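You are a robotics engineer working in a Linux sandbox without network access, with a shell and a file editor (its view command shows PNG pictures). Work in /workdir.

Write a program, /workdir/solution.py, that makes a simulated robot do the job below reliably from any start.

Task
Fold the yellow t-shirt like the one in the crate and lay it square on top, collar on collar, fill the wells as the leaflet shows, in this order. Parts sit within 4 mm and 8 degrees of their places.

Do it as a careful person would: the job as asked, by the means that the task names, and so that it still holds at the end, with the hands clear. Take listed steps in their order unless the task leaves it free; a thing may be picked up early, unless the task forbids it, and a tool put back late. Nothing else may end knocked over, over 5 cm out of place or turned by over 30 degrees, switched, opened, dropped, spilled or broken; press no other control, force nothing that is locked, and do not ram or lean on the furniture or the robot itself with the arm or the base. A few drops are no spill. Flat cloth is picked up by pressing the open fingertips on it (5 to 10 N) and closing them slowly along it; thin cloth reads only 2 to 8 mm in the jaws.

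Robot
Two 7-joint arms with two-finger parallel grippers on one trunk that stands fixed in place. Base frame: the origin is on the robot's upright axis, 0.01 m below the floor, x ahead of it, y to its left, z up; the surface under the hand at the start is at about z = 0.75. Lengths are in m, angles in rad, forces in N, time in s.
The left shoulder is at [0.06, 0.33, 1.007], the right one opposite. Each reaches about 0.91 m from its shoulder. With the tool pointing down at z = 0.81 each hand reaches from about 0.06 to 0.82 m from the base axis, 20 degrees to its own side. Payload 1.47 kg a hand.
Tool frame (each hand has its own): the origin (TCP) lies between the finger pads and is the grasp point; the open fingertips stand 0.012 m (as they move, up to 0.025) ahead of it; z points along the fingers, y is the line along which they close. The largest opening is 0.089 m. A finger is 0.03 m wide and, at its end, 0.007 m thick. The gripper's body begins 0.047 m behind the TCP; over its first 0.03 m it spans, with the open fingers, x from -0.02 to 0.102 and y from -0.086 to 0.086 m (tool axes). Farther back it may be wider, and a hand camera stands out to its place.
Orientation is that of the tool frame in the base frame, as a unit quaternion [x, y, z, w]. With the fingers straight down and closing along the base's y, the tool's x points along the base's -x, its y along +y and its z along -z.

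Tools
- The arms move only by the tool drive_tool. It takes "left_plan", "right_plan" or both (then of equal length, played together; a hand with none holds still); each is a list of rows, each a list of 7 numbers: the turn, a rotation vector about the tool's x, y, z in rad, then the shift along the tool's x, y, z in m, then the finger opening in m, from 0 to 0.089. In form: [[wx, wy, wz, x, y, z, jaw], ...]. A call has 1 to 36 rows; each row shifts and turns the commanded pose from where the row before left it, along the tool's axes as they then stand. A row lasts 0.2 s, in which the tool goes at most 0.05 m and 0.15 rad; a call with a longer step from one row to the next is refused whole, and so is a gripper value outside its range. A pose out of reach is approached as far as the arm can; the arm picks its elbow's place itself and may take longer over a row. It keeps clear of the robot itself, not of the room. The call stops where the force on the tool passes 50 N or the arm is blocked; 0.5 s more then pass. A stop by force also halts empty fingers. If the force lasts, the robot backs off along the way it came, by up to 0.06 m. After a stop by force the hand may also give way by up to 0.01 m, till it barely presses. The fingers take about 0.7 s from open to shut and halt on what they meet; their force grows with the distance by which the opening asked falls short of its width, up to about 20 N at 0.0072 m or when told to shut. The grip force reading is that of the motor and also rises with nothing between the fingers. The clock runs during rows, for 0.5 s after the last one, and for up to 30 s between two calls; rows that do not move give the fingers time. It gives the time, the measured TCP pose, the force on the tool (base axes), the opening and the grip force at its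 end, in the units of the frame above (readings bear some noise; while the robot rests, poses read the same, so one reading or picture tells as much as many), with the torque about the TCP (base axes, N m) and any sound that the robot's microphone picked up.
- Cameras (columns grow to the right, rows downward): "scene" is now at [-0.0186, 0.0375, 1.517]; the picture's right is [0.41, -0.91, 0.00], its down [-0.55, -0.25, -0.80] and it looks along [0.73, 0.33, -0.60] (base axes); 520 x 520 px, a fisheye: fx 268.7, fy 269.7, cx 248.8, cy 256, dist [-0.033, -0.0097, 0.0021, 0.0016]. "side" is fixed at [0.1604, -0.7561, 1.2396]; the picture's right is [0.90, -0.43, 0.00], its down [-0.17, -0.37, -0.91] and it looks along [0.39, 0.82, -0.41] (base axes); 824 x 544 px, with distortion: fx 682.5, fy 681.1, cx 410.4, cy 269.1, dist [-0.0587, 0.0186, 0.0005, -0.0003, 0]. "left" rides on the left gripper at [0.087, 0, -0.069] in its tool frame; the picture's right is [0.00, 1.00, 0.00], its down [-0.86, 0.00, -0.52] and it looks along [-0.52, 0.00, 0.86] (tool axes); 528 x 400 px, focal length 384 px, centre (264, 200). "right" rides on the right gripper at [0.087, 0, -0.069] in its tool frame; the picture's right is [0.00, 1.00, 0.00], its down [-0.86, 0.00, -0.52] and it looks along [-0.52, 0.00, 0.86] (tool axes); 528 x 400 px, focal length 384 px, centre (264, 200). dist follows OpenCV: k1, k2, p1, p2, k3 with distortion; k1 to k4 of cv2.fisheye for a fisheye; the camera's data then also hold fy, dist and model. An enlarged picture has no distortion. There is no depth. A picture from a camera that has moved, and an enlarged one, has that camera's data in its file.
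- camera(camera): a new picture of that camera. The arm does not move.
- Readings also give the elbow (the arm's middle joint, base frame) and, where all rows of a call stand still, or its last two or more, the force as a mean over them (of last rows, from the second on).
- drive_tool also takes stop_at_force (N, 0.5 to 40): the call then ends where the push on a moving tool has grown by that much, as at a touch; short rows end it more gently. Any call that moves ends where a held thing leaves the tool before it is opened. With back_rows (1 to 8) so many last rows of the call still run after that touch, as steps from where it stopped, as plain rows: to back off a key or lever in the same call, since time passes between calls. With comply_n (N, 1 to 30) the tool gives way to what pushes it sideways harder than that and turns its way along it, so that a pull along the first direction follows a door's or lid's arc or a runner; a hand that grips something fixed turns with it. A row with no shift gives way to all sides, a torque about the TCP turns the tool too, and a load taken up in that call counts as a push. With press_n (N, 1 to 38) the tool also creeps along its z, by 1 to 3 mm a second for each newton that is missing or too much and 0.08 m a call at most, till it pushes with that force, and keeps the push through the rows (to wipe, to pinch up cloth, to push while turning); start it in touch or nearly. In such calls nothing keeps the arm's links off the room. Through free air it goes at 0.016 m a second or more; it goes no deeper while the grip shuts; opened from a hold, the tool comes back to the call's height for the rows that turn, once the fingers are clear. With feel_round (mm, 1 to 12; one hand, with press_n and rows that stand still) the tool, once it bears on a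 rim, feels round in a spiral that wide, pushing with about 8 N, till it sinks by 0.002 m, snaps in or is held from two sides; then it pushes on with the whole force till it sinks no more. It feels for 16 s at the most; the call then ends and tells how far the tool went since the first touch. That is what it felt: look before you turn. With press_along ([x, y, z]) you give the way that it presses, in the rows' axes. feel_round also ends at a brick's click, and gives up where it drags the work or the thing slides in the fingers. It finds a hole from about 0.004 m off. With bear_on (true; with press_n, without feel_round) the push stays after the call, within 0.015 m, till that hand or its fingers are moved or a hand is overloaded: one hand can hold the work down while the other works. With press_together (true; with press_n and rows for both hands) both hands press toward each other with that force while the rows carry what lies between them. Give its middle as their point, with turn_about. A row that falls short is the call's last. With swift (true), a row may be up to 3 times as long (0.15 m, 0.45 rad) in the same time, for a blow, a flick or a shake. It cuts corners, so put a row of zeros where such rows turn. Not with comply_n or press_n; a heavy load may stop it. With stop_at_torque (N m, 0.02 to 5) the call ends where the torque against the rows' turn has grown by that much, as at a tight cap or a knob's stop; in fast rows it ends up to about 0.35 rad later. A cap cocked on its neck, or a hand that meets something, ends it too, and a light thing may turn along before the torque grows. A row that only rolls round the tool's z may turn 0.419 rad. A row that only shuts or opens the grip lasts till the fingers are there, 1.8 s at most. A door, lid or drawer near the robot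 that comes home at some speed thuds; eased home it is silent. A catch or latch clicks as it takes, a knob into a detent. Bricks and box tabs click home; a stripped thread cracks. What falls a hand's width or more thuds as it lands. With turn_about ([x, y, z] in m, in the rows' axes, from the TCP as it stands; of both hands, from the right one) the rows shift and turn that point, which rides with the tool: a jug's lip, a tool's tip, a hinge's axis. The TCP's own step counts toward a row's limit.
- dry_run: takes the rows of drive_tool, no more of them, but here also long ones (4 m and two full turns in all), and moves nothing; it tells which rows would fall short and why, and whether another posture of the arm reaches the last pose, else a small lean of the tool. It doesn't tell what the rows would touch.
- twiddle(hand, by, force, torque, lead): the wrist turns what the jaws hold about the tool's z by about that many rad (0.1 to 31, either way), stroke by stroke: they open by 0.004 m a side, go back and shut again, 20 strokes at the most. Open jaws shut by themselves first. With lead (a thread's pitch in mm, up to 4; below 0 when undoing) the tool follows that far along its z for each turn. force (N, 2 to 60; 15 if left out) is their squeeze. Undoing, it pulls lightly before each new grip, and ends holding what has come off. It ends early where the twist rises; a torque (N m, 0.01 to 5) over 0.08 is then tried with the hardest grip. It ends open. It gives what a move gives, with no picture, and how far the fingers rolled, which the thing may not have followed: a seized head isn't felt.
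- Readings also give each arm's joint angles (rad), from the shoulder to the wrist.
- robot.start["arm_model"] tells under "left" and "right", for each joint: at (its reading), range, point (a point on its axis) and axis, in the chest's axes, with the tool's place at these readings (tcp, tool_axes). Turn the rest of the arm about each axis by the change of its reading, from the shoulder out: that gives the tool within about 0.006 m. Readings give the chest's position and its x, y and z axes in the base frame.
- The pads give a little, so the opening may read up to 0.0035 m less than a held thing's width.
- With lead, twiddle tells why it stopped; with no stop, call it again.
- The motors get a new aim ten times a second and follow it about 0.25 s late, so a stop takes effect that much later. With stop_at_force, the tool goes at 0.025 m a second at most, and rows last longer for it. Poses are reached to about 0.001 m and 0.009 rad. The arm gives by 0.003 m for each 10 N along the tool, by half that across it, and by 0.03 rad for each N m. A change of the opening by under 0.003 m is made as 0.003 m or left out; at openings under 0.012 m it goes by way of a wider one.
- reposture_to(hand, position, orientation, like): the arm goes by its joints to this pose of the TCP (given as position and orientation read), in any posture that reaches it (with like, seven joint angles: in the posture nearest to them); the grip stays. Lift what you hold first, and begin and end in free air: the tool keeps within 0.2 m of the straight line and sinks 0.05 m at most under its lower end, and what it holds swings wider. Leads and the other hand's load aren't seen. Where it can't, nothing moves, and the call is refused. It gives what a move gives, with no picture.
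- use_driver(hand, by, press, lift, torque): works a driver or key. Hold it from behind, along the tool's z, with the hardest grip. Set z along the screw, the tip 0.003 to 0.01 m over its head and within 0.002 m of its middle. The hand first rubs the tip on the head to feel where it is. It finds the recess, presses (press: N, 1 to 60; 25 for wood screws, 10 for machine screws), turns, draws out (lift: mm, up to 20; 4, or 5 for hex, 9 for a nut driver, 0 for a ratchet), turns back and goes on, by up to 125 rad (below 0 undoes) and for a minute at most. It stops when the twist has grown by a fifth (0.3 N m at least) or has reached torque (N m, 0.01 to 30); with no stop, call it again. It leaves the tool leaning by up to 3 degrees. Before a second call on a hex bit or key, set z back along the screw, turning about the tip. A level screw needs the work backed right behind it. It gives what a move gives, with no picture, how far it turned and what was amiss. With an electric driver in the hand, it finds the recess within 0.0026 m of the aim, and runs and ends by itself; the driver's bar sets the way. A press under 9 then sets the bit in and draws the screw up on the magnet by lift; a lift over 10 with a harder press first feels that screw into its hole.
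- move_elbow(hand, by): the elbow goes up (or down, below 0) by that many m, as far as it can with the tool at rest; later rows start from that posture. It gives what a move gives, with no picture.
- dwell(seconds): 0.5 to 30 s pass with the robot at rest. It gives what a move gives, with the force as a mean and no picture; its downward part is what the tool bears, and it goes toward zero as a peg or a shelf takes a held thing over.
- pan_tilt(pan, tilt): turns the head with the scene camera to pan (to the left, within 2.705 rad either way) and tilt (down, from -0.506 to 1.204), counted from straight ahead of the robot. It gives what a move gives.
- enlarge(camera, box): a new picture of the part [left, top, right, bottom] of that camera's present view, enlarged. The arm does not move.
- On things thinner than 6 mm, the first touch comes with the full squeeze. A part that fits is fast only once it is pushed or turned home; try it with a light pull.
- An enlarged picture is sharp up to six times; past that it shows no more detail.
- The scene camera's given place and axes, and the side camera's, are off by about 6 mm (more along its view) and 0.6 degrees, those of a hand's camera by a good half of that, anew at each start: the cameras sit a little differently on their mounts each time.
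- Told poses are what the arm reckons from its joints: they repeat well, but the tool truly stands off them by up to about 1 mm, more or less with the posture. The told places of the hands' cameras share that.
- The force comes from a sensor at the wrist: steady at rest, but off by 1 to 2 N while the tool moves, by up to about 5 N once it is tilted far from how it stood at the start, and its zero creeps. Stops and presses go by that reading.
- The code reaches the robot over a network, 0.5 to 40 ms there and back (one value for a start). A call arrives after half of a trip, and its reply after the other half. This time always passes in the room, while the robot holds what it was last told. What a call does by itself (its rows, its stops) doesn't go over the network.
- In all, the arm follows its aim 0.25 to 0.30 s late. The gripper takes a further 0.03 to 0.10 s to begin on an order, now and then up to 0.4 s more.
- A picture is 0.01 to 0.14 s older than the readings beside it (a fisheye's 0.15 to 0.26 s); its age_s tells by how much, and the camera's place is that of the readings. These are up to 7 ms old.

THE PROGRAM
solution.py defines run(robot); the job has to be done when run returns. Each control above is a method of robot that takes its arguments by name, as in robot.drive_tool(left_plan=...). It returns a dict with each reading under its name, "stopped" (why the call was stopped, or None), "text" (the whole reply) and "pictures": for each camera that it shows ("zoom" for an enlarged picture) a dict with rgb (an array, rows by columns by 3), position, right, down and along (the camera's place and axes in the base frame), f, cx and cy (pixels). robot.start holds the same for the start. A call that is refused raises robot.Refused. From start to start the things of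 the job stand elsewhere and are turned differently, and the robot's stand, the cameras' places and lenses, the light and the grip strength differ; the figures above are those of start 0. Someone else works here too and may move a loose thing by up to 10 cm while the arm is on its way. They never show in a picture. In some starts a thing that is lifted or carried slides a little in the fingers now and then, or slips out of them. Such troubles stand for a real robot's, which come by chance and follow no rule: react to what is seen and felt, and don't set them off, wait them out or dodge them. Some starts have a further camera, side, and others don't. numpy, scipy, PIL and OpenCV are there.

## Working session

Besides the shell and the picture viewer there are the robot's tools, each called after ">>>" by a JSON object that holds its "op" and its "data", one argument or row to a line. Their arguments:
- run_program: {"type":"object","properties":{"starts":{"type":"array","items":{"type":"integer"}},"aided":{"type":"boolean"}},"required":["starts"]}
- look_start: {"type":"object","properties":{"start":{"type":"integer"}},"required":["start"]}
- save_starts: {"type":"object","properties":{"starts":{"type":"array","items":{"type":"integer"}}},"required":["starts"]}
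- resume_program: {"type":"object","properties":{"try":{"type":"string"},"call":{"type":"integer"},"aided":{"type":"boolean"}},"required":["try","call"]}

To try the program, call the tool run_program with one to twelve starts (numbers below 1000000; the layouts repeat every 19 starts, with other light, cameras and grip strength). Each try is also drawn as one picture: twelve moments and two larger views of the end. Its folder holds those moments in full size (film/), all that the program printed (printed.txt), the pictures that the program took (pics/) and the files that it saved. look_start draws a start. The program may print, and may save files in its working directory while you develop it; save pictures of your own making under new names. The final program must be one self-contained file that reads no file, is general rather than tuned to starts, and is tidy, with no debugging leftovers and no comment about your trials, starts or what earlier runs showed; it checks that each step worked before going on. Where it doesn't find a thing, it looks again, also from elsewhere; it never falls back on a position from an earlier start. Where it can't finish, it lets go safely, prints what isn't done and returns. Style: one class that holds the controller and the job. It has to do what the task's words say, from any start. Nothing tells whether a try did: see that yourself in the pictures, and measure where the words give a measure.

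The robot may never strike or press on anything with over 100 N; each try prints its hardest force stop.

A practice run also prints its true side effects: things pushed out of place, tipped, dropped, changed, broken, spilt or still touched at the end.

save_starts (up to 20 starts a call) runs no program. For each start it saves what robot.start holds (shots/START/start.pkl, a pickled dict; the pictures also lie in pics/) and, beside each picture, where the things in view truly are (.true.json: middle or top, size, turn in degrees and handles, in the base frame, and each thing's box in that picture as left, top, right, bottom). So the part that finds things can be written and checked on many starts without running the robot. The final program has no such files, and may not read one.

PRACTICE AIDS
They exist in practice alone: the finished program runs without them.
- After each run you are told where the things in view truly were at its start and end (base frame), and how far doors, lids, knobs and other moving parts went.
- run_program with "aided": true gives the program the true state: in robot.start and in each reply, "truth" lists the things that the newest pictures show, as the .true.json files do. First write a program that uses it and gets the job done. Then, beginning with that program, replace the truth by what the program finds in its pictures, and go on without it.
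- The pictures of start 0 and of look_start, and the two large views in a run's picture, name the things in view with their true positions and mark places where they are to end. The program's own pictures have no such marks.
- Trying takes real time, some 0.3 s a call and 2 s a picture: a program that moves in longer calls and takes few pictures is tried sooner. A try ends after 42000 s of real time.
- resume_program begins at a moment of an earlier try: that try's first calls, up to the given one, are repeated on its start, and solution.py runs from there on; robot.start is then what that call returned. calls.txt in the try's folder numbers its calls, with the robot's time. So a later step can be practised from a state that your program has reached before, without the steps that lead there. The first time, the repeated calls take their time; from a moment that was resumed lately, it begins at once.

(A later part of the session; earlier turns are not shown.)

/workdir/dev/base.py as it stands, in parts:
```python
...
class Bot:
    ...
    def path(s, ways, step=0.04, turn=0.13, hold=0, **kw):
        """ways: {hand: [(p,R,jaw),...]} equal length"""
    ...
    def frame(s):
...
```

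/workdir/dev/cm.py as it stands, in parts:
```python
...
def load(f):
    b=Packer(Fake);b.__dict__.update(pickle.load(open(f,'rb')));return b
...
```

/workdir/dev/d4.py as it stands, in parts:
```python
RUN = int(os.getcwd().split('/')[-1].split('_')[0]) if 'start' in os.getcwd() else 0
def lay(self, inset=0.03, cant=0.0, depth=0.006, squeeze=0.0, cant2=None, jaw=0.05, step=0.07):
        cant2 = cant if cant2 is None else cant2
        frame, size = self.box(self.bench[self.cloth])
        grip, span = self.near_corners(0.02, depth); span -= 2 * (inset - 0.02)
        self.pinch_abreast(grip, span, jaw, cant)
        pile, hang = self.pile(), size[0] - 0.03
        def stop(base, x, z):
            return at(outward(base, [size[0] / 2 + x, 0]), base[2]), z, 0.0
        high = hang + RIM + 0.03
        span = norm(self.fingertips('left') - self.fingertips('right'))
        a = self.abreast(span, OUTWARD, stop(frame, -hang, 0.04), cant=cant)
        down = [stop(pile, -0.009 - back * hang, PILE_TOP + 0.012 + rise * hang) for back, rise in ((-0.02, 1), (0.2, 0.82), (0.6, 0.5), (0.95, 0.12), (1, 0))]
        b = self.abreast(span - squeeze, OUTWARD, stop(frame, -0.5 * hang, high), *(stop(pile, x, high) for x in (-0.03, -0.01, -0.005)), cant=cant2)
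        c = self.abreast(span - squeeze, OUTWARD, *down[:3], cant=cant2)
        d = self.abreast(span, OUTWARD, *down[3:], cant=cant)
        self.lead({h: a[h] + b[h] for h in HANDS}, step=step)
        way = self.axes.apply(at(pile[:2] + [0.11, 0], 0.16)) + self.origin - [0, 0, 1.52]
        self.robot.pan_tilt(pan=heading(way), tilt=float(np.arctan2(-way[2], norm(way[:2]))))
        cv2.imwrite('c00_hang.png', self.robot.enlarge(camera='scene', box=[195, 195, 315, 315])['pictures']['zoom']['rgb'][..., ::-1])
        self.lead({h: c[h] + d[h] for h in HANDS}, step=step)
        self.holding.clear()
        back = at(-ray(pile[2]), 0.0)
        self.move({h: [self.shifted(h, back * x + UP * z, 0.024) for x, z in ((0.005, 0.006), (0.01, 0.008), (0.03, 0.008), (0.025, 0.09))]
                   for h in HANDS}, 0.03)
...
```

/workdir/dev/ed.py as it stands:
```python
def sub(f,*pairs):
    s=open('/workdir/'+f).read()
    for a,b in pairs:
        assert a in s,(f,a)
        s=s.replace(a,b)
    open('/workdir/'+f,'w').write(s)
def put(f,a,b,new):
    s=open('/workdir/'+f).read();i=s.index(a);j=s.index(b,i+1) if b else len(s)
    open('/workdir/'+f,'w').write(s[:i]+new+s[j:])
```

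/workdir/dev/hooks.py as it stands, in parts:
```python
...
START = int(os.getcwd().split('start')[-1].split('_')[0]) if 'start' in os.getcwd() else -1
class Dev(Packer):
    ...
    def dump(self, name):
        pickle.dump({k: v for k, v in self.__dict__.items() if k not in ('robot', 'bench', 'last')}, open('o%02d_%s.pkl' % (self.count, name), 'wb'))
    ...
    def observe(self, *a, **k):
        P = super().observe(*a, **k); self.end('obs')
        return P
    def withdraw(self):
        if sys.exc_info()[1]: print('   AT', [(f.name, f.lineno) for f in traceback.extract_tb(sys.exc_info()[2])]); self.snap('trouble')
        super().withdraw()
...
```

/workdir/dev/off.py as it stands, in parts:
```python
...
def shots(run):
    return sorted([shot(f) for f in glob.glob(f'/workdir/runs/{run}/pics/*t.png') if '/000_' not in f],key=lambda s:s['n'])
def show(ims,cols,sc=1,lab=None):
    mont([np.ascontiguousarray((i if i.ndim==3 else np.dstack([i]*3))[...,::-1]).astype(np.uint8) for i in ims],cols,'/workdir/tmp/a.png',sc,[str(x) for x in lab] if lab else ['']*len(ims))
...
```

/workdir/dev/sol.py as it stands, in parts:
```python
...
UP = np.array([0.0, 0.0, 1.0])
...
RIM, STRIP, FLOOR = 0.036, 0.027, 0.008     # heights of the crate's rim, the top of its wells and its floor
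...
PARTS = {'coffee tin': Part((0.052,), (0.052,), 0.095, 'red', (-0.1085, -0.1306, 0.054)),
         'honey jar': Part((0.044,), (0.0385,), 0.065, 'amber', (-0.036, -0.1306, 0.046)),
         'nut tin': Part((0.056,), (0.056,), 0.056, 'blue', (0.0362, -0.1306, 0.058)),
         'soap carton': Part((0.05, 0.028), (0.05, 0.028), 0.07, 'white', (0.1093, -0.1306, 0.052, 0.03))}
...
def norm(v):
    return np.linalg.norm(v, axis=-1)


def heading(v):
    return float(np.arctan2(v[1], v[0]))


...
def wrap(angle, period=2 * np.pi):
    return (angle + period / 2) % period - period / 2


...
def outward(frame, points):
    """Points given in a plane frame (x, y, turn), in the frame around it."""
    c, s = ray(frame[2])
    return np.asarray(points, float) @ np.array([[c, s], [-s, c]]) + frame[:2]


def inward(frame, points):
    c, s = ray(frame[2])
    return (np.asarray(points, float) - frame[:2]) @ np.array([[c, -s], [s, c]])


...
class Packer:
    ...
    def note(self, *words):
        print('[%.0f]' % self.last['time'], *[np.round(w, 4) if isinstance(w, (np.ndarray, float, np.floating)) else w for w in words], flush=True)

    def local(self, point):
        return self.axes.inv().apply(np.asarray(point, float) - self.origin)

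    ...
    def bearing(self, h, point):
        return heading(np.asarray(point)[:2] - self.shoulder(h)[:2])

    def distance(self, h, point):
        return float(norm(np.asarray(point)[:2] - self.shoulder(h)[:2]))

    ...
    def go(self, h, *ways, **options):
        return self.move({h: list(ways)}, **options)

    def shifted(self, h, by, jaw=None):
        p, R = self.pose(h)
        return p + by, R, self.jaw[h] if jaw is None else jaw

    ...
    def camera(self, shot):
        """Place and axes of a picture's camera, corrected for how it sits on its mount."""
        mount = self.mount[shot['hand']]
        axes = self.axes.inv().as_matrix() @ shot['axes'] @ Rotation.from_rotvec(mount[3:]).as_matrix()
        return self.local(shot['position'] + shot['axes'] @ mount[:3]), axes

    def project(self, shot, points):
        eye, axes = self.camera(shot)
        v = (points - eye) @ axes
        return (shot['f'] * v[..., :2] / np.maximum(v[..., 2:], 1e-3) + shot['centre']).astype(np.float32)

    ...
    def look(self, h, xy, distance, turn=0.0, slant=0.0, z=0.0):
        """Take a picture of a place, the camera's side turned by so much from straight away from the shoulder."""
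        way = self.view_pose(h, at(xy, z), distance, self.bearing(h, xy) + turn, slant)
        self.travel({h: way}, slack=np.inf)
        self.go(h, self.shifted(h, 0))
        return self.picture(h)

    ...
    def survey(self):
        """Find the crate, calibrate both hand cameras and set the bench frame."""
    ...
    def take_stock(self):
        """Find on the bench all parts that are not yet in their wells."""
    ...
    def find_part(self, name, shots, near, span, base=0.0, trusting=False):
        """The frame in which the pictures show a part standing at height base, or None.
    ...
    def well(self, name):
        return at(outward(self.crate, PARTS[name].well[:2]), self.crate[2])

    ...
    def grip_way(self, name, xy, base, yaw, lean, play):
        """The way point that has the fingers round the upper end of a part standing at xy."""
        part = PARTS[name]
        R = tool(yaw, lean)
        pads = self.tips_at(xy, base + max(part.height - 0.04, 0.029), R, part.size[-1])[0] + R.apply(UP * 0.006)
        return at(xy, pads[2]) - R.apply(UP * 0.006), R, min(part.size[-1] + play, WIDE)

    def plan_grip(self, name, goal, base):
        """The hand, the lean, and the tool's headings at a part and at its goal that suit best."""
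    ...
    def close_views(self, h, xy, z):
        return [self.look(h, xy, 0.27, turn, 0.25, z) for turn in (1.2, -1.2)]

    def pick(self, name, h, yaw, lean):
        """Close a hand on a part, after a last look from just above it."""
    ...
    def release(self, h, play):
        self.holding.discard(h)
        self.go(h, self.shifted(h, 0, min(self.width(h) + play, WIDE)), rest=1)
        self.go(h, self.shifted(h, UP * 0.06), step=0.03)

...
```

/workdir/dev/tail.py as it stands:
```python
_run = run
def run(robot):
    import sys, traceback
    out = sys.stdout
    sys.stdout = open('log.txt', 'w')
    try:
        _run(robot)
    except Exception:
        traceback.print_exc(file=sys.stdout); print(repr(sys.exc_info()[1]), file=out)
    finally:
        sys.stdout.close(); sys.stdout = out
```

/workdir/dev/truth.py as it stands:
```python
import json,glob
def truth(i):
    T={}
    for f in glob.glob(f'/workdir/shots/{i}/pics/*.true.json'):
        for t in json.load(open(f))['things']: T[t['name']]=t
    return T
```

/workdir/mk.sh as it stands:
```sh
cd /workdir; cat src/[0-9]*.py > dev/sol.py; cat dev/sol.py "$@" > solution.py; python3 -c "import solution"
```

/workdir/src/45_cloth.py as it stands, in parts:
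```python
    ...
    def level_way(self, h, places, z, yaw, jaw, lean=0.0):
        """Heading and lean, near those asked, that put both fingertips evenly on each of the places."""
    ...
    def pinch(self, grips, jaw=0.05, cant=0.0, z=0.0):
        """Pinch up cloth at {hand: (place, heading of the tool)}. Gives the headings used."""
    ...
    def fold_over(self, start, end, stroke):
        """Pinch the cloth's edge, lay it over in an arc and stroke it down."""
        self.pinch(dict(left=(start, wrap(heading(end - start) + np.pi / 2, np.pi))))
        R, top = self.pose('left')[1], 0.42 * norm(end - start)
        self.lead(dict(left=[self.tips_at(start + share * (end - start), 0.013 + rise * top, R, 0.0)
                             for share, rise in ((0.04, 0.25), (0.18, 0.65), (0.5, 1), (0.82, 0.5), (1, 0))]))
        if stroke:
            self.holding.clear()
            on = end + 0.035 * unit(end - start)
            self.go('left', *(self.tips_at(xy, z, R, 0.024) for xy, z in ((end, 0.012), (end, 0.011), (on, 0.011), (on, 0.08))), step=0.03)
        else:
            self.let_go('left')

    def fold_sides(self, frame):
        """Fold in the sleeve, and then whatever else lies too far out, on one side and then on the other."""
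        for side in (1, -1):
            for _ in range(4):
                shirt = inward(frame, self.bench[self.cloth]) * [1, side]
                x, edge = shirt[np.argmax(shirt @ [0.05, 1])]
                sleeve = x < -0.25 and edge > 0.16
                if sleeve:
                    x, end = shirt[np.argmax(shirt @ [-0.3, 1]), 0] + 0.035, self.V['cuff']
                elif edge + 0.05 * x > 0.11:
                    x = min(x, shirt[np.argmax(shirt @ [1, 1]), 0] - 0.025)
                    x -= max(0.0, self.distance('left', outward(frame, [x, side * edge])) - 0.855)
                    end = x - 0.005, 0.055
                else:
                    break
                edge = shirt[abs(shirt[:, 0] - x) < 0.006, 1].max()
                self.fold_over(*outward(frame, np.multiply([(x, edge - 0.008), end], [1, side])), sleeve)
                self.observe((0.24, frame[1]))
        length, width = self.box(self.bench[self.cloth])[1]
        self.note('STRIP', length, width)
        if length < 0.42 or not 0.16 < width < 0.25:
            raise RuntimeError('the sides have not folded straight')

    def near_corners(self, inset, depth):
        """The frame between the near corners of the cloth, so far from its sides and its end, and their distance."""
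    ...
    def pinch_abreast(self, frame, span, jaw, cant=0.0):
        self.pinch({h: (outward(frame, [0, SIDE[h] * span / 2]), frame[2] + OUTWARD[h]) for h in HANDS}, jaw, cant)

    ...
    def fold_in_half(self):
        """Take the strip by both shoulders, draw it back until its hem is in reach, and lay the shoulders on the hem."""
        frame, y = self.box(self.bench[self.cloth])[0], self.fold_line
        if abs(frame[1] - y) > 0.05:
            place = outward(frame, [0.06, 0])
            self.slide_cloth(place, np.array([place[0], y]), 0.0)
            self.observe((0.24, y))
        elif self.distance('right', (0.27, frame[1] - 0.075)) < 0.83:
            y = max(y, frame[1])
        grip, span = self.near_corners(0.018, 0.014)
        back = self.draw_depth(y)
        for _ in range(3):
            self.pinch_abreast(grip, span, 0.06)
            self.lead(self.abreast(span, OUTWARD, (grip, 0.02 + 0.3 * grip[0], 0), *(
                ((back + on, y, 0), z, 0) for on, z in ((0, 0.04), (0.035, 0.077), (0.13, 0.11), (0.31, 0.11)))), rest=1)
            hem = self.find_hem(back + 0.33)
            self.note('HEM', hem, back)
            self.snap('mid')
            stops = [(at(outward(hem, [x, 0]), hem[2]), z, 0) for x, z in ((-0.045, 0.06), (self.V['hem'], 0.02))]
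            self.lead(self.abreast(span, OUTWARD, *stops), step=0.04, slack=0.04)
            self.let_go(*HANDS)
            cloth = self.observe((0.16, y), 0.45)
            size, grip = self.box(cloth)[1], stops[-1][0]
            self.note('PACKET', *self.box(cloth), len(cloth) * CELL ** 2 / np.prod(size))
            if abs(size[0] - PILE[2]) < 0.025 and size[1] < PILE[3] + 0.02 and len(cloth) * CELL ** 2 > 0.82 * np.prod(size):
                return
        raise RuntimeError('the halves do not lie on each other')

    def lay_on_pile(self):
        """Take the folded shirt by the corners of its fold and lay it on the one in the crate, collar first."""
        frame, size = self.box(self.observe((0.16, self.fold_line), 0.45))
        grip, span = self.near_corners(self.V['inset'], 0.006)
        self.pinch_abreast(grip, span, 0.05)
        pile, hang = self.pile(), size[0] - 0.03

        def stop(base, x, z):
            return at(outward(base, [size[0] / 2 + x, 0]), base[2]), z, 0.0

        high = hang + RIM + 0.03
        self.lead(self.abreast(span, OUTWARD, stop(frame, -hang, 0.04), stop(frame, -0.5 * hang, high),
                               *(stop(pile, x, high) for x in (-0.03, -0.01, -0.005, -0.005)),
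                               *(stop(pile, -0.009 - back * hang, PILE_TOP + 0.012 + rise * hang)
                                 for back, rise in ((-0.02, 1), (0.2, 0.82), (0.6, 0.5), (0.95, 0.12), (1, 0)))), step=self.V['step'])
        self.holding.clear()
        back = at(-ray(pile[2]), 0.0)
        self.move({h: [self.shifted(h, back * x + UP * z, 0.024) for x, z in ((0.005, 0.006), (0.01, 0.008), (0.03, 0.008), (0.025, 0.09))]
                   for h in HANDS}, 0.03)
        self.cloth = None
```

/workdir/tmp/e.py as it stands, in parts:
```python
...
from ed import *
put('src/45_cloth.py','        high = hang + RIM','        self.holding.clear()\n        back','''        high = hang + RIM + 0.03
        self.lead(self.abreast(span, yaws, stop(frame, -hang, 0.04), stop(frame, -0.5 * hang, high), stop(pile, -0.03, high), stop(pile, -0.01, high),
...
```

```bash
cd /workdir && tail -22 runs/029_start784/log.txt | cut -c1-220; ls runs/029_start784/pics/*.png | wc -l; tail -n +1 runs/029_start784/calls.txt | grep -n -i "left the tool" | cut -c1-200; cat dev/d2.py dev/mont.py; head -31 dev/off.py
```

```text
[830] top honey jar 0.6154
[834] top honey jar 0.5178
Trying again: the honey jar is not where it was
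   AT [('persist', 1236), ('fill', 1292), ('move_part', 759), ('pick', 666)]
[834] TRUE trouble 44min [[367, -114, 34], [357, -238, 38], [357, -133, 41], [346, -166, 54], [390, -125, 32]] 0.27 top 0.0687
[877] top honey jar 0.3553
[877] sits honey jar None
[889] well honey jar [-0.0006  0.0009  0.    ] 0.7724
[903] top honey jar 0.623
[907] top honey jar 0.3076
Trying again: the honey jar is not where it was
   AT [('persist', 1236), ('fill', 1292), ('move_part', 759), ('pick', 666)]
[907] TRUE trouble 44min [[367, -114, 34], [357, -238, 38], [357, -133, 41], [346, -166, 54], [390, -125, 32]] 0.27 top 0.0687
[953] top honey jar 0.3529
[953] sits honey jar None
[965] well honey jar [-0.0009  0.0006  0.    ] 0.7658
[979] top honey jar 0.6238
[984] top honey jar 0.519
   AT [('work', 1347), ('work', 1307), ('persist', 1236), ('fill', 1292), ('move_part', 759), ('pick', 666)]
[984] TRUE trouble 45min [[367, -114, 34], [357, -238, 38], [357, -133, 41], [346, -166, 54], [390, -125, 32]] 0.27 top 0.0687
Stopped: the honey jar is not where it was
Not packed: honey jar, nut tin, soap carton
153

def run(robot):
    b = Packer(robot); b.survey(); b.take_stock(); b.note(b.origin, b.axes.as_rotvec(), b.crate, b.parts)
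    b.persist(b.clear_bench, -0.09)
    home = b.crate.copy()
    b.persist(b.slide_crate, 1, home[1] + 0.13); b.note(b.crate)
    b.persist(b.slide_crate, 1, home[1]); b.note(b.crate)
    for n in PARTS: b.persist(b.fill, n)
    b.withdraw()
import sys,cv2,numpy as np
def mont(ims,cols,out,scale=1.0,labels=None):
    ims=[cv2.imread(i) if isinstance(i,str) else i for i in ims]
    ims=[cv2.resize(i,None,fx=scale,fy=scale,interpolation=cv2.INTER_AREA if scale<1 else cv2.INTER_CUBIC) for i in ims]
    h=max(i.shape[0] for i in ims);w=max(i.shape[1] for i in ims)
    rows=(len(ims)+cols-1)//cols
    M=np.zeros((rows*h,cols*w,3),np.uint8)
    for k,i in enumerate(ims):
        if i.ndim==2: i=cv2.cvtColor(i,cv2.COLOR_GRAY2BGR)
        M[k//cols*h:k//cols*h+i.shape[0],k%cols*w:k%cols*w+i.shape[1]]=i
        if labels: cv2.putText(M,str(labels[k]),(k%cols*w+4,k//cols*h+18),0,0.6,(255,0,255),2)
    cv2.imwrite(out,M)
if __name__=='__main__':
    import os
    out=sys.argv[1];cols=int(sys.argv[2]);sc=float(sys.argv[3])
    mont(sys.argv[4:],cols,out,sc,[os.path.basename(a)[:-4] for a in sys.argv[4:]])
import sys,json,glob,pickle,os;sys.path.insert(0,'/workdir/dev')
os.system('cd /workdir; cat src/[0-9]*.py > dev/sol.py')
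from sol import *
from mont import mont
np.set_printoptions(precision=4,suppress=True,linewidth=170)
class Fake: start={}
def shot(f):
    d=json.load(open(f[:-4]+'.json'))
    return dict(hand=f[:-4].split('_')[-1],rgb=cv2.imread(f)[...,::-1].copy(),f=d['f'],position=np.array(d['position']),centre=np.array([d['cx'],d['cy']])-0.5,axes=np.array([d['right'],d['down'],d['along']]).T,n=int(f.split('/')[-1].split('_')[0]))
def shots(run):
    return sorted([shot(f) for f in glob.glob(f'/workdir/runs/{run}/pics/*t.png') if '/000_' not in f],key=lambda s:s['n'])
def show(ims,cols,sc=1,lab=None):
    mont([np.ascontiguousarray((i if i.ndim==3 else np.dstack([i]*3))[...,::-1]).astype(np.uint8) for i in ims],cols,'/workdir/tmp/a.png',sc,[str(x) for x in lab] if lab else ['']*len(ims))
from truth import truth
def cal17(s):
    D=pickle.load(open(f'/workdir/runs/017_start{s}/d.pkl','rb'));b=Packer(Fake);F=D['F'];T=truth(s);Z=[]
    for h in HANDS:
        t = outward(F, [-0.15, -0.08] if h == 'right' else [-0.15, 0.25]); sh = b.shoulder(h)[:2]; t = sh + unit(t - sh) * min(norm(t - sh), 0.62)
        Z.append(b.calibrate(h,D[h],t))
    b.origin[2]+=np.mean(Z)
    return b,D,T,Z
def cal20(s):
    D=pickle.load(open(f'/workdir/runs/020_start{s}/d.pkl','rb'));b=Packer(Fake);F=D['F'];T=truth(s if s!=101 else 6)
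    b.origin[:2] = outward(F, [-0.28, 0.185]); b.axes = Rotation.from_euler('z', F[2])
    Z=[b.calibrate(h,D[h],D['t'+h]) for h in HANDS]
    b.origin[2]+=np.mean(Z)
    return b,D,T,Z
def old(f):
    d=pickle.load(open(f,'rb'));b=Packer(Fake);b.origin=np.array([*d['o'],d['zt']]);b.axes=Rotation.from_euler('z',d['a']);b.crate=np.array([.29,-.185,0])
    S=[dict(hand='left',rgb=np.ascontiguousarray(p['rgb']),f=p['f'],position=np.array(p['position']),centre=np.array([p['cx'],p['cy']])-0.5,axes=np.array([p['right'],p['down'],p['along']]).T) for p in d['pics']]
    return b,S,b.local(d['truth']['own_corners']+[d['truth']['neck']])[:,:2]
```

```bash
cd /workdir
python - <<'E'
import sys;sys.path.insert(0,'dev')
from ed import *
put('src/45_cloth.py',"        for side in (1, -1):\n            for _ in range(4):\n                shirt","        length, width = self.box",'''        for side in (1, -1):
            for n in range(5):
                shirt = inward(frame, self.bench[self.cloth]) * [1, side]
                (x, edge), hem = shirt[np.argmax(shirt @ [0.05, 1])], shirt[np.argmax(shirt @ [1, 1]), 0]
                if self.V['hemfirst'] and not n:
                    x = 0.0
                sleeve = x < -0.25 and edge > 0.16
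                if sleeve:
                    x, end = shirt[np.argmax(shirt @ [-0.3, 1]), 0] + 0.035, self.V['cuff']
                elif edge + 0.05 * x > 0.108:
                    x = min(x, hem - 0.025)
                    x -= max(0.0, self.distance('left', outward(frame, [x, side * edge])) - 0.855)
                    end = x - (hem + 0.005) * (x > hem - 0.06) - 0.015 * (not n), 0.05
                    end = end[0] - max(0.0, self.distance('left', outward(frame, [end[0], side * end[1]])) - 0.855), end[1]
                else:
                    break
                edge = shirt[abs(shirt[:, 0] - x) < 0.006, 1].max()
                self.fold_over(*outward(frame, np.multiply([(x, edge - 0.008), end], [1, side])), sleeve)
                self.observe((0.24, frame[1]))
''')
sub('src/45_cloth.py',
("""        self.pinch(dict(left=(start, wrap(heading(end - start) + np.pi / 2, np.pi))))
""","""        yaw, lean = self.level_way('left', [start, end], 0.0, wrap(heading(end - start) + np.pi / 2, np.pi), 0.05)
        self.pinch(dict(left=(start, yaw)), cant=lean)
"""),
("""        grip, span = self.near_corners(self.V['inset'], 0.006)
        self.pinch_abreast(grip, span, 0.05)
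        pile, hang = self.pile(), size[0] - 0.03
""","""        grip, span = self.near_corners(self.V['inset'], self.V['depth'])
        self.pinch_abreast(grip, span, self.V['jaw'])
        size[0] = np.clip(size[0], 0.235, 0.26)
        pile, hang = self.pile(), size[0] - 0.024 - self.V['depth']
"""),("self.V['hem']","-0.02"),("step=self.V['step']","step=0.07"))
E
cat > dev/d3.py <<'E'

def run(robot):
    b = Dev(robot); k = START % 12
    b.V = dict(hemfirst=k % 2, depth=[0.012, 0.017, 0.022][k % 3], cuff=[(-0.315, -0.012), (-0.305, -0.022)][k // 6], inset=[0.028, 0.035][k // 2 % 2], jaw=[0.05, 0.07][k // 2 % 2], rounds=4, tries=1); b.note(b.V)
    b.run()
E
cat > dev/d5.py <<'E'

def run(robot):
    b = Dev(robot); b.survey(); b.take_stock(); rng = np.random.default_rng(START); b.line = 0.35
    for i, name in enumerate(rng.permutation(list(PARTS))):
      try:
        name = str(name)
        goal = b.well(name); h = b.plan_grip(name, goal, FLOOR)[0]
        b.parts[name] = b.find_part(name, b.close_views(h, b.parts[name][:2], PARTS[name].height), b.parts[name][:2], 0.02, trusting=True)
        h, lean, *yaws = b.plan_grip(name, goal, FLOOR)
        b.pick(name, h, yaws[0], lean)
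        if i < 2:
            xy = np.array([rng.uniform(0.12, 0.2) + 0.12 * i, rng.uniform(-0.5, -0.45)]) if h == 'right' else np.array([0.1 + 0.17 * i, 0.1])
            yaw = b.bearing(h, xy) + rng.uniform(-1.5, 1.5)
            b.go(h, b.shifted(h, UP * 0.12), b.grip_way(name, xy, 0.12, yaw, lean + 0.85, -0.005), b.grip_way(name, xy, 0.012, yaw, lean + 0.85, -0.005))
        else:
            xy = outward(b.crate, [rng.uniform(-0.17, 0.08), rng.uniform(-0.19, -0.06)])
            b.go(h, b.shifted(h, UP * 0.12), b.grip_way(name, xy, 0.12, yaws[1], lean, -0.005), b.grip_way(name, xy, 0.049, yaws[1], lean, -0.005))
        b.release(h, 0.03); b.parts.pop(name)
        b.shots = [b.look(h, xy, 0.33, turn, slant, 0.03) for turn, slant in ((0, 0), (1.2, 0.3), (-1.2, 0.3), (0, 0.75), (0, -0.3))]
        b.T = robot.camera(camera=h)['truth']; b.name = name; b.xy = xy; b.count += 1; b.dump('drop')
        print([t for t in b.T if name.split()[0] in t['name']])
      except Exception as e:
        print(name, repr(e)); b.withdraw()
E
cat dev/pick.py; python dev/pick.py 930 0 1 8 7 10 11 13 14 15 9 2 6; sh mk.sh dev/hooks.py dev/d5.py dev/tail.py; python -c "print([(s,s%19) for s in range(1000,1019)])"
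```

```text
import sys
lo=int(sys.argv[1]);L=[int(x) for x in sys.argv[2].split(',')]
print([next(s for s in range(lo,lo+229) if s%12==k%12 and s%19==l) for k,l in enumerate(L)])
[1140]
[(1000, 12), (1001, 13), (1002, 14), (1003, 15), (1004, 16), (1005, 17), (1006, 18), (1007, 0), (1008, 1), (1009, 2), (1010, 3), (1011, 4), (1012, 5), (1013, 6), (1014, 7), (1015, 8), (1016, 9), (1017, 10), (1018, 11)]
```

>>> {"op": "run_program", "data": {
  "starts": [1000,1001,1002,1003,1005,1007,1009,1012,1014,1017],
  "aided": true
}}

```text
start 1000: the program ran to its end; ended at 314 s after 224 calls; force stops 0; side effects: none; picture: runs/034_start1000/film.png
truly, at the start (base frame, m): yellow t-shirt middle [0.618, 0.437, 0.776], its own corners (two of the hem, then the upper outer ends) [[0.559, 0.428, 0.755], [0.597, 0.467, 0.751], [0.619, 0.402, 0.751], [0.654, 0.578, 0.757]], the middle of its top edge [0.667, 0.463, 0.751], 20% lying open; coffee tin middle [0.539, -0.23, 0.797], turned -155.0 degrees; honey jar middle [0.549, -0.112, 0.782], turned 104.0 degrees; nut tin middle [0.532, -0.397, 0.778], turned -76.0 degrees; soap carton middle [0.554, -0.036, 0.785], turned 80.0 degrees; folded yellow t-shirt middle [0.744, -0.108, 0.768], turned -90.0 degrees; gift crate middle [0.748, -0.157, 0.768], turned -90.0 degrees
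truly, at the end (base frame, m): yellow t-shirt middle [0.618, 0.437, 0.776], its own corners (two of the hem, then the upper outer ends) [[0.559, 0.428, 0.755], [0.597, 0.467, 0.751], [0.619, 0.402, 0.751], [0.654, 0.578, 0.757]], the middle of its top edge [0.667, 0.463, 0.751], 20% lying open; coffee tin middle [0.602, -0.473, 0.776], turned -97.0 degrees; honey jar middle [0.717, -0.215, 0.796], turned 42.0 degrees; nut tin middle [0.711, -0.472, 0.778], turned -59.0 degrees; soap carton middle [0.782, -0.312, 0.811], turned 0.0 degrees; gift crate middle [0.748, -0.157, 0.768], turned -90.0 degrees; folded yellow t-shirt middle [0.745, -0.107, 0.768], turned -90.0 degrees; leaflet middle [1.06, -0.192, 0.882], turned -98.0 degrees

start 1001: the program ran to its end; ended at 289 s after 211 calls; force stops 0; side effects: none; picture: runs/034_start1001/film.png
truly, at the start (base frame, m): yellow t-shirt middle [0.67, 0.317, 0.759], its own corners (two of the hem, then the upper outer ends) [[0.611, 0.313, 0.739], [0.65, 0.349, 0.735], [0.669, 0.282, 0.734], [0.715, 0.456, 0.74]], the middle of its top edge [0.72, 0.341, 0.735], 21% lying open; coffee tin middle [0.466, -0.247, 0.78], turned -179.0 degrees; honey jar middle [0.444, -0.131, 0.765], turned -75.0 degrees; nut tin middle [0.41, -0.386, 0.761], turned -109.0 degrees; soap carton middle [0.461, -0.025, 0.768], turned 100.0 degrees; folded yellow t-shirt middle [0.664, -0.228, 0.751], turned -96.0 degrees; gift crate middle [0.663, -0.278, 0.751], turned -95.0 degrees
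truly, at the end (base frame, m): yellow t-shirt middle [0.67, 0.317, 0.759], its own corners (two of the hem, then the upper outer ends) [[0.611, 0.313, 0.739], [0.65, 0.349, 0.735], [0.669, 0.282, 0.734], [0.715, 0.456, 0.74]], the middle of its top edge [0.72, 0.341, 0.735], 21% lying open; coffee tin middle [0.576, -0.328, 0.767], turned -96.0 degrees; honey jar middle [0.547, -0.391, 0.774], turned -120.0 degrees; nut tin middle [0.579, -0.542, 0.761], turned -175.0 degrees; soap carton middle [0.458, -0.458, 0.774], turned -160.0 degrees; gift crate middle [0.663, -0.278, 0.751], turned -95.0 degrees; folded yellow t-shirt middle [0.671, -0.215, 0.751], turned -100.0 degrees

start 1002: the program ran to its end; ended at 305 s after 221 calls; force stops 0; side effects: none; picture: runs/034_start1002/film.png
truly, at the start (base frame, m): yellow t-shirt middle [0.624, 0.377, 0.771], its own corners (two of the hem, then the upper outer ends) [[0.581, 0.337, 0.75], [0.589, 0.39, 0.746], [0.645, 0.349, 0.745], [0.572, 0.514, 0.751]], the middle of its top edge [0.648, 0.427, 0.746], 20% lying open; coffee tin middle [0.472, -0.267, 0.792], turned 8.0 degrees; honey jar middle [0.559, 0.149, 0.777], turned 93.0 degrees; nut tin middle [0.564, -0.444, 0.772], turned 86.0 degrees; soap carton middle [0.476, -0.149, 0.779], turned 85.0 degrees; folded yellow t-shirt middle [0.709, -0.148, 0.763], turned -93.0 degrees; gift crate middle [0.71, -0.198, 0.762], turned -92.0 degrees
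truly, at the end (base frame, m): yellow t-shirt middle [0.624, 0.377, 0.771], its own corners (two of the hem, then the upper outer ends) [[0.581, 0.337, 0.75], [0.589, 0.39, 0.746], [0.645, 0.349, 0.745], [0.572, 0.514, 0.751]], the middle of its top edge [0.648, 0.427, 0.746], 20% lying open; coffee tin middle [0.694, -0.476, 0.77], turned -168.0 degrees; honey jar middle [0.766, -0.364, 0.812], turned 53.0 degrees; nut tin middle [0.602, -0.459, 0.772], turned 36.0 degrees; soap carton middle [0.741, -0.314, 0.788], turned 0.0 degrees; gift crate middle [0.71, -0.198, 0.762], turned -92.0 degrees; folded yellow t-shirt middle [0.709, -0.148, 0.763], turned -93.0 degrees; leaflet middle [1.02, -0.183, 0.877], turned -104.0 degrees

start 1003: the program ran to its end; ended at 180 s after 130 calls; force stops 1, the hardest at 88 N; side effects: gift soap is still touched; picture: runs/034_start1003/film.png
truly, at the start (base frame, m): yellow t-shirt middle [0.639, 0.482, 0.757], its own corners (two of the hem, then the upper outer ends) [[0.589, 0.449, 0.736], [0.607, 0.5, 0.732], [0.655, 0.451, 0.731], [0.612, 0.625, 0.737]], the middle of its top edge [0.672, 0.527, 0.732], 20% lying open; coffee tin middle [0.524, -0.252, 0.778], turned -132.0 degrees; honey jar middle [0.527, -0.062, 0.763], turned 51.0 degrees; nut tin middle [0.542, -0.396, 0.758], turned 108.0 degrees; soap carton middle [0.551, -0.134, 0.765], turned -106.0 degrees
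truly, at the end (base frame, m): yellow t-shirt middle [0.639, 0.482, 0.757], its own corners (two of the hem, then the upper outer ends) [[0.589, 0.449, 0.736], [0.607, 0.5, 0.732], [0.655, 0.451, 0.731], [0.612, 0.625, 0.737]], the middle of its top edge [0.672, 0.527, 0.732], 20% lying open; coffee tin middle [0.524, -0.252, 0.778], turned -132.0 degrees; honey jar middle [0.527, -0.062, 0.763], turned 51.0 degrees; nut tin middle [0.636, -0.443, 0.758], turned 110.0 degrees; soap carton middle [0.811, -0.452, 0.843], turned 8.0 degrees; gift crate middle [0.75, -0.166, 0.748], turned -84.0 degrees; folded yellow t-shirt middle [0.741, -0.117, 0.749], turned -84.0 degrees; leaflet middle [1.034, -0.098, 0.863], turned -87.0 degrees
RuntimeError('stopped in row 1 (right hand): the arm was blocked; the commanded pose is now the measured one')

start 1005: the program ran to its end; ended at 290 s after 201 calls; force stops 0; side effects: none; picture: runs/034_start1005/film.png
truly, at the start (base frame, m): yellow t-shirt middle [0.63, 0.654, 0.771], its own corners (two of the hem, then the upper outer ends) [[0.571, 0.647, 0.75], [0.609, 0.685, 0.746], [0.63, 0.619, 0.746], [0.669, 0.795, 0.752]], the middle of its top edge [0.679, 0.68, 0.746], 20% lying open; coffee tin middle [0.498, -0.072, 0.792], turned 155.0 degrees; honey jar middle [0.585, 0.289, 0.777], turned 122.0 degrees; nut tin middle [0.47, 0.091, 0.773], turned 50.0 degrees; soap carton middle [0.568, -0.242, 0.78], turned 159.0 degrees; gift crate middle [0.703, 0.005, 0.763], turned -88.0 degrees; folded yellow t-shirt middle [0.698, 0.055, 0.763], turned -88.0 degrees
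truly, at the end (base frame, m): yellow t-shirt middle [0.63, 0.654, 0.771], its own corners (two of the hem, then the upper outer ends) [[0.571, 0.647, 0.75], [0.609, 0.685, 0.746], [0.63, 0.619, 0.746], [0.669, 0.795, 0.752]], the middle of its top edge [0.679, 0.68, 0.746], 20% lying open; coffee tin middle [0.726, -0.306, 0.771], turned 94.0 degrees; honey jar middle [0.707, -0.111, 0.803], turned 81.0 degrees; nut tin middle [0.773, -0.149, 0.804], turned 20.0 degrees; soap carton middle [0.565, -0.289, 0.77], turned 62.0 degrees

start 1007: the program ran to its end; ended at 288 s after 220 calls; force stops 0; side effects: none; picture: runs/034_start1007/film.png
truly, at the start (base frame, m): yellow t-shirt middle [0.575, 0.616, 0.764], its own corners (two of the hem, then the upper outer ends) [[0.525, 0.582, 0.744], [0.542, 0.634, 0.74], [0.591, 0.585, 0.739], [0.545, 0.759, 0.745]], the middle of its top edge [0.607, 0.661, 0.74], 21% lying open; coffee tin middle [0.451, -0.128, 0.785], turned -78.0 degrees; honey jar middle [0.466, 0.19, 0.77], turned 127.0 degrees; nut tin middle [0.476, -0.235, 0.766], turned -69.0 degrees; soap carton middle [0.588, -0.361, 0.773], turned -87.0 degrees
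truly, at the end (base frame, m): yellow t-shirt middle [0.575, 0.616, 0.764], its own corners (two of the hem, then the upper outer ends) [[0.525, 0.582, 0.744], [0.542, 0.634, 0.74], [0.591, 0.585, 0.739], [0.545, 0.759, 0.745]], the middle of its top edge [0.607, 0.661, 0.74], 21% lying open; coffee tin middle [0.57, -0.196, 0.811], turned -81.0 degrees; honey jar middle [0.714, -0.173, 0.779], turned 109.0 degrees; nut tin middle [0.698, -0.349, 0.766], turned -72.0 degrees; soap carton middle [0.588, -0.361, 0.773], turned -87.0 degrees; gift crate middle [0.676, -0.042, 0.756], turned -85.0 degrees; folded yellow t-shirt middle [0.669, 0.007, 0.756], turned -85.0 degrees

start 1009: the program ran to its end; ended at 257 s after 190 calls; force stops 0; side effects: none; picture: runs/034_start1009/film.png
truly, at the start (base frame, m): yellow t-shirt middle [0.602, 0.454, 0.769], its own corners (two of the hem, then the upper outer ends) [[0.548, 0.428, 0.748], [0.572, 0.476, 0.744], [0.614, 0.421, 0.744], [0.592, 0.599, 0.749]], the middle of its top edge [0.64, 0.494, 0.744], 20% lying open; coffee tin middle [0.542, -0.254, 0.79], turned 74.0 degrees; honey jar middle [0.542, 0.045, 0.775], turned -117.0 degrees; nut tin middle [0.546, -0.369, 0.77], turned -167.0 degrees; soap carton middle [0.532, -0.102, 0.777], turned -70.0 degrees
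truly, at the end (base frame, m): yellow t-shirt middle [0.602, 0.454, 0.769], its own corners (two of the hem, then the upper outer ends) [[0.548, 0.428, 0.748], [0.572, 0.476, 0.744], [0.614, 0.421, 0.744], [0.592, 0.599, 0.749]], the middle of its top edge [0.64, 0.494, 0.744], 20% lying open; coffee tin middle [0.525, -0.167, 0.79], turned 73.0 degrees; honey jar middle [0.756, -0.461, 0.765], turned -99.0 degrees; nut tin middle [0.592, -0.481, 0.771], turned -50.0 degrees; soap carton middle [0.532, -0.102, 0.777], turned -70.0 degrees

start 1012: the program ran to its end; ended at 174 s after 132 calls; force stops 0; side effects: none; picture: runs/034_start1012/film.png
truly, at the start (base frame, m): yellow t-shirt middle [0.538, 0.395, 0.765], its own corners (two of the hem, then the upper outer ends) [[0.483, 0.374, 0.744], [0.511, 0.419, 0.74], [0.547, 0.361, 0.74], [0.542, 0.541, 0.746]], the middle of its top edge [0.58, 0.431, 0.74], 21% lying open; coffee tin middle [0.506, -0.328, 0.786], turned 65.0 degrees; honey jar middle [0.484, -0.128, 0.771], turned -164.0 degrees; nut tin middle [0.595, -0.529, 0.767], turned 84.0 degrees; soap carton middle [0.477, -0.244, 0.774], turned -68.0 degrees; gift crate middle [0.713, -0.282, 0.757], turned -87.0 degrees; folded yellow t-shirt middle [0.708, -0.233, 0.757], turned -88.0 degrees
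truly, at the end (base frame, m): yellow t-shirt middle [0.538, 0.395, 0.765], its own corners (two of the hem, then the upper outer ends) [[0.483, 0.374, 0.744], [0.511, 0.419, 0.74], [0.547, 0.361, 0.74], [0.542, 0.541, 0.746]], the middle of its top edge [0.58, 0.431, 0.74], 21% lying open; coffee tin middle [0.506, -0.328, 0.786], turned 65.0 degrees; honey jar middle [0.484, -0.128, 0.771], turned -164.0 degrees; nut tin middle [0.595, -0.501, 0.767], turned 87.0 degrees; soap carton middle [0.583, -0.551, 0.764], turned 152.0 degrees

start 1014: the program ran to its end; ended at 339 s after 257 calls; force stops 0; side effects: none; picture: runs/034_start1014/film.png
truly, at the start (base frame, m): yellow t-shirt middle [0.672, 0.415, 0.771], its own corners (two of the hem, then the upper outer ends) [[0.613, 0.402, 0.751], [0.648, 0.443, 0.747], [0.675, 0.38, 0.746], [0.696, 0.559, 0.752]], the middle of its top edge [0.718, 0.445, 0.747], 20% lying open; coffee tin middle [0.489, -0.328, 0.792], turned -93.0 degrees; honey jar middle [0.54, 0.057, 0.777], turned 136.0 degrees; nut tin middle [0.514, -0.475, 0.773], turned -77.0 degrees; soap carton middle [0.507, -0.25, 0.78], turned 104.0 degrees
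truly, at the end (base frame, m): yellow t-shirt middle [0.672, 0.415, 0.771], its own corners (two of the hem, then the upper outer ends) [[0.613, 0.402, 0.751], [0.648, 0.443, 0.747], [0.675, 0.38, 0.746], [0.696, 0.559, 0.752]], the middle of its top edge [0.718, 0.445, 0.747], 20% lying open; coffee tin middle [0.648, -0.473, 0.771], turned -159.0 degrees; honey jar middle [0.742, -0.484, 0.767], turned 93.0 degrees; nut tin middle [0.675, -0.357, 0.799], turned -62.0 degrees; soap carton middle [0.696, -0.303, 0.806], turned -178.0 degrees; gift crate middle [0.719, -0.21, 0.763], turned -88.0 degrees; folded yellow t-shirt middle [0.714, -0.161, 0.763], turned -88.0 degrees; leaflet middle [1.016, -0.228, 0.878], turned -89.0 degrees

start 1017: the program ran to its end; ended at 317 s after 222 calls; force stops 0; side effects: none; picture: runs/034_start1017/film.png
truly, at the start (base frame, m): yellow t-shirt middle [0.598, 0.34, 0.76], its own corners (two of the hem, then the upper outer ends) [[0.54, 0.328, 0.739], [0.575, 0.369, 0.735], [0.601, 0.306, 0.735], [0.625, 0.484, 0.741]], the middle of its top edge [0.645, 0.37, 0.735], 20% lying open; coffee tin middle [0.541, 0.022, 0.781], turned 136.0 degrees; honey jar middle [0.464, -0.098, 0.766], turned 161.0 degrees; nut tin middle [0.53, -0.49, 0.762], turned -131.0 degrees; soap carton middle [0.524, -0.183, 0.769], turned 22.0 degrees; folded yellow t-shirt middle [0.722, -0.176, 0.752], turned -88.0 degrees; gift crate middle [0.727, -0.225, 0.752], turned -87.0 degrees
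truly, at the end (base frame, m): yellow t-shirt middle [0.598, 0.34, 0.76], its own corners (two of the hem, then the upper outer ends) [[0.54, 0.328, 0.739], [0.575, 0.369, 0.735], [0.601, 0.306, 0.735], [0.625, 0.484, 0.741]], the middle of its top edge [0.645, 0.37, 0.735], 20% lying open; coffee tin middle [0.735, -0.475, 0.76], turned 71.0 degrees; honey jar middle [0.584, -0.505, 0.756], turned -178.0 degrees; nut tin middle [0.636, -0.392, 0.794], turned -137.0 degrees; soap carton middle [0.631, -0.28, 0.773], turned 2.0 degrees; gift crate middle [0.727, -0.225, 0.752], turned -87.0 degrees; folded yellow t-shirt middle [0.722, -0.175, 0.752], turned -88.0 degrees; leaflet middle [1.062, -0.226, 0.866], turned -81.0 degrees
```

```bash
cd /workdir; python dev/pick.py 1020 0,1,8,7,10,11,13,14,15,9,2,6; sh mk.sh dev/hooks.py dev/d3.py dev/tail.py; grep -h -v -E "^\[[0-9]" runs/034_start100[01]/log.txt | cut -c1-260
```

```text
[1140, 1141, 1034, 1071, 1036, 1037, 1134, 1135, 1136, 1149, 1066, 1127]
[{'name': 'coffee tin', 'centre': [0.602, -0.473, 0.776], 'size': [0.052, 0.052, 0.095], 'yaw': -97.0, 'tilt': 90, 'foot_top_z': [0.749, 0.802]}]
[{'name': 'nut tin', 'centre': [0.711, -0.472, 0.778], 'size': [0.056, 0.056, 0.056], 'yaw': -59.0, 'tilt': 90, 'foot_top_z': [0.739, 0.816]}]
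[{'name': 'honey jar', 'centre': [0.717, -0.215, 0.796], 'size': [0.044, 0.044, 0.065], 'yaw': 42.0, 'tilt': 50, 'foot_top_z': [0.751, 0.84]}]
[{'name': 'soap carton', 'centre': [0.782, -0.312, 0.811], 'size': [0.05, 0.028, 0.07], 'yaw': 0.0, 'tilt': 0, 'foot_top_z': [0.776, 0.846]}]
soap carton RuntimeError('the right arm falls short')
   AT [('run', 1374), ('go', 275), ('move', 271)]
[{'name': 'nut tin', 'centre': [0.579, -0.542, 0.761], 'size': [0.056, 0.056, 0.056], 'yaw': -175.0, 'tilt': 90, 'foot_top_z': [0.722, 0.8]}]
[{'name': 'honey jar', 'centre': [0.547, -0.391, 0.774], 'size': [0.044, 0.044, 0.065], 'yaw': -120.0, 'tilt': 69, 'foot_top_z': [0.742, 0.807]}]
[{'name': 'coffee tin', 'centre': [0.576, -0.328, 0.767], 'size': [0.052, 0.052, 0.095], 'yaw': -96.0, 'tilt': 90, 'foot_top_z': [0.73, 0.803]}]
```

```bash
cd /workdir && grep -v -E "^\[[0-9]+\] (top|grip)" runs/034_start1003/log.txt | cut -c1-200 | head -8; tail -4 runs/034_start1003/calls.txt | cut -c1-260; cat > dev/drops.py <<'E'
import sys;sys.path.insert(0,'/workdir/dev')
from cm import *
def drops(run='034'):
    for f in sorted(glob.glob(f'/workdir/runs/{run}_*/o*_drop.pkl')):
        b=load(f);t=[t for t in b.T if t['name']==b.name]
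        if t: yield f.split('/')[-2][-4:],b,t[0]
def crop(b,s,c,im=None,r=0.075,n=150):
    u=b.project(s,c);k=s['f']*r/norm(b.camera(s)[0]-c)
    M=np.array([[n/2/k,0,n/2-u[0]*n/2/k],[0,n/2/k,n/2-u[1]*n/2/k]])
    return cv2.warpAffine(s['rgb'] if im is None else im,M,(n,n),flags=cv2.INTER_AREA)
if __name__=='__main__':
    ims=[];lab=[]
    for s,b,t in sorted(drops(),key=lambda d:d[1].name):
        ims+=[crop(b,b.shots[k],b.local(t['centre'])) for k in (0,3)];lab+=[s,t.get('tilt')]
    show(ims,10,1,lab)
E
python dev/drops.py
```

```text
[{'name': 'nut tin', 'centre': [0.636, -0.443, 0.758], 'size': [0.056, 0.056, 0.056], 'yaw': 110.0, 'tilt': 90, 'foot_top_z': [0.721, 0.796]}]
soap carton RuntimeError('stopped in row 21 (right hand): the force on the tool passed its limit at 88 N (the readings are from after the stop); the commanded pose is now the measured one')
   AT [('run', 1374), ('go', 275), ('move', 265)]
[179] TRUE trouble 3min [[191, 438, 6], [214, 487, 2], [257, 433, 1], [233, 611, 7], [282, 507, 2]] 0.2 top 0.0807
Traceback (most recent call last):
  File "solution.py", line 1374, in run
    b.go(h, b.shifted(h, UP * 0.12), b.grip_way(name, xy, 0.12, yaw, lean + 0.85, -0.005), b.grip_way(name, xy, 0.012, yaw, lean + 0.85, -0.005))
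    ~~~~^^^^^^^^^^^^^^^^^^^^^^^^^^^^^^^^^^^^^^^^^^^^^^^^^^^^^^^^^^^^^^^^^^^^^^^^^^^^^^^^^^^^^^^^^^^^^^^^^^^^^^^^^^^^^^^^^^^^^^^^^^^^^^^^^^^^^^^^^
127 173.2 s drive_tool
128 179.3 s drive_tool
129 179.3 s camera
130 180.4 s drive_tool
```

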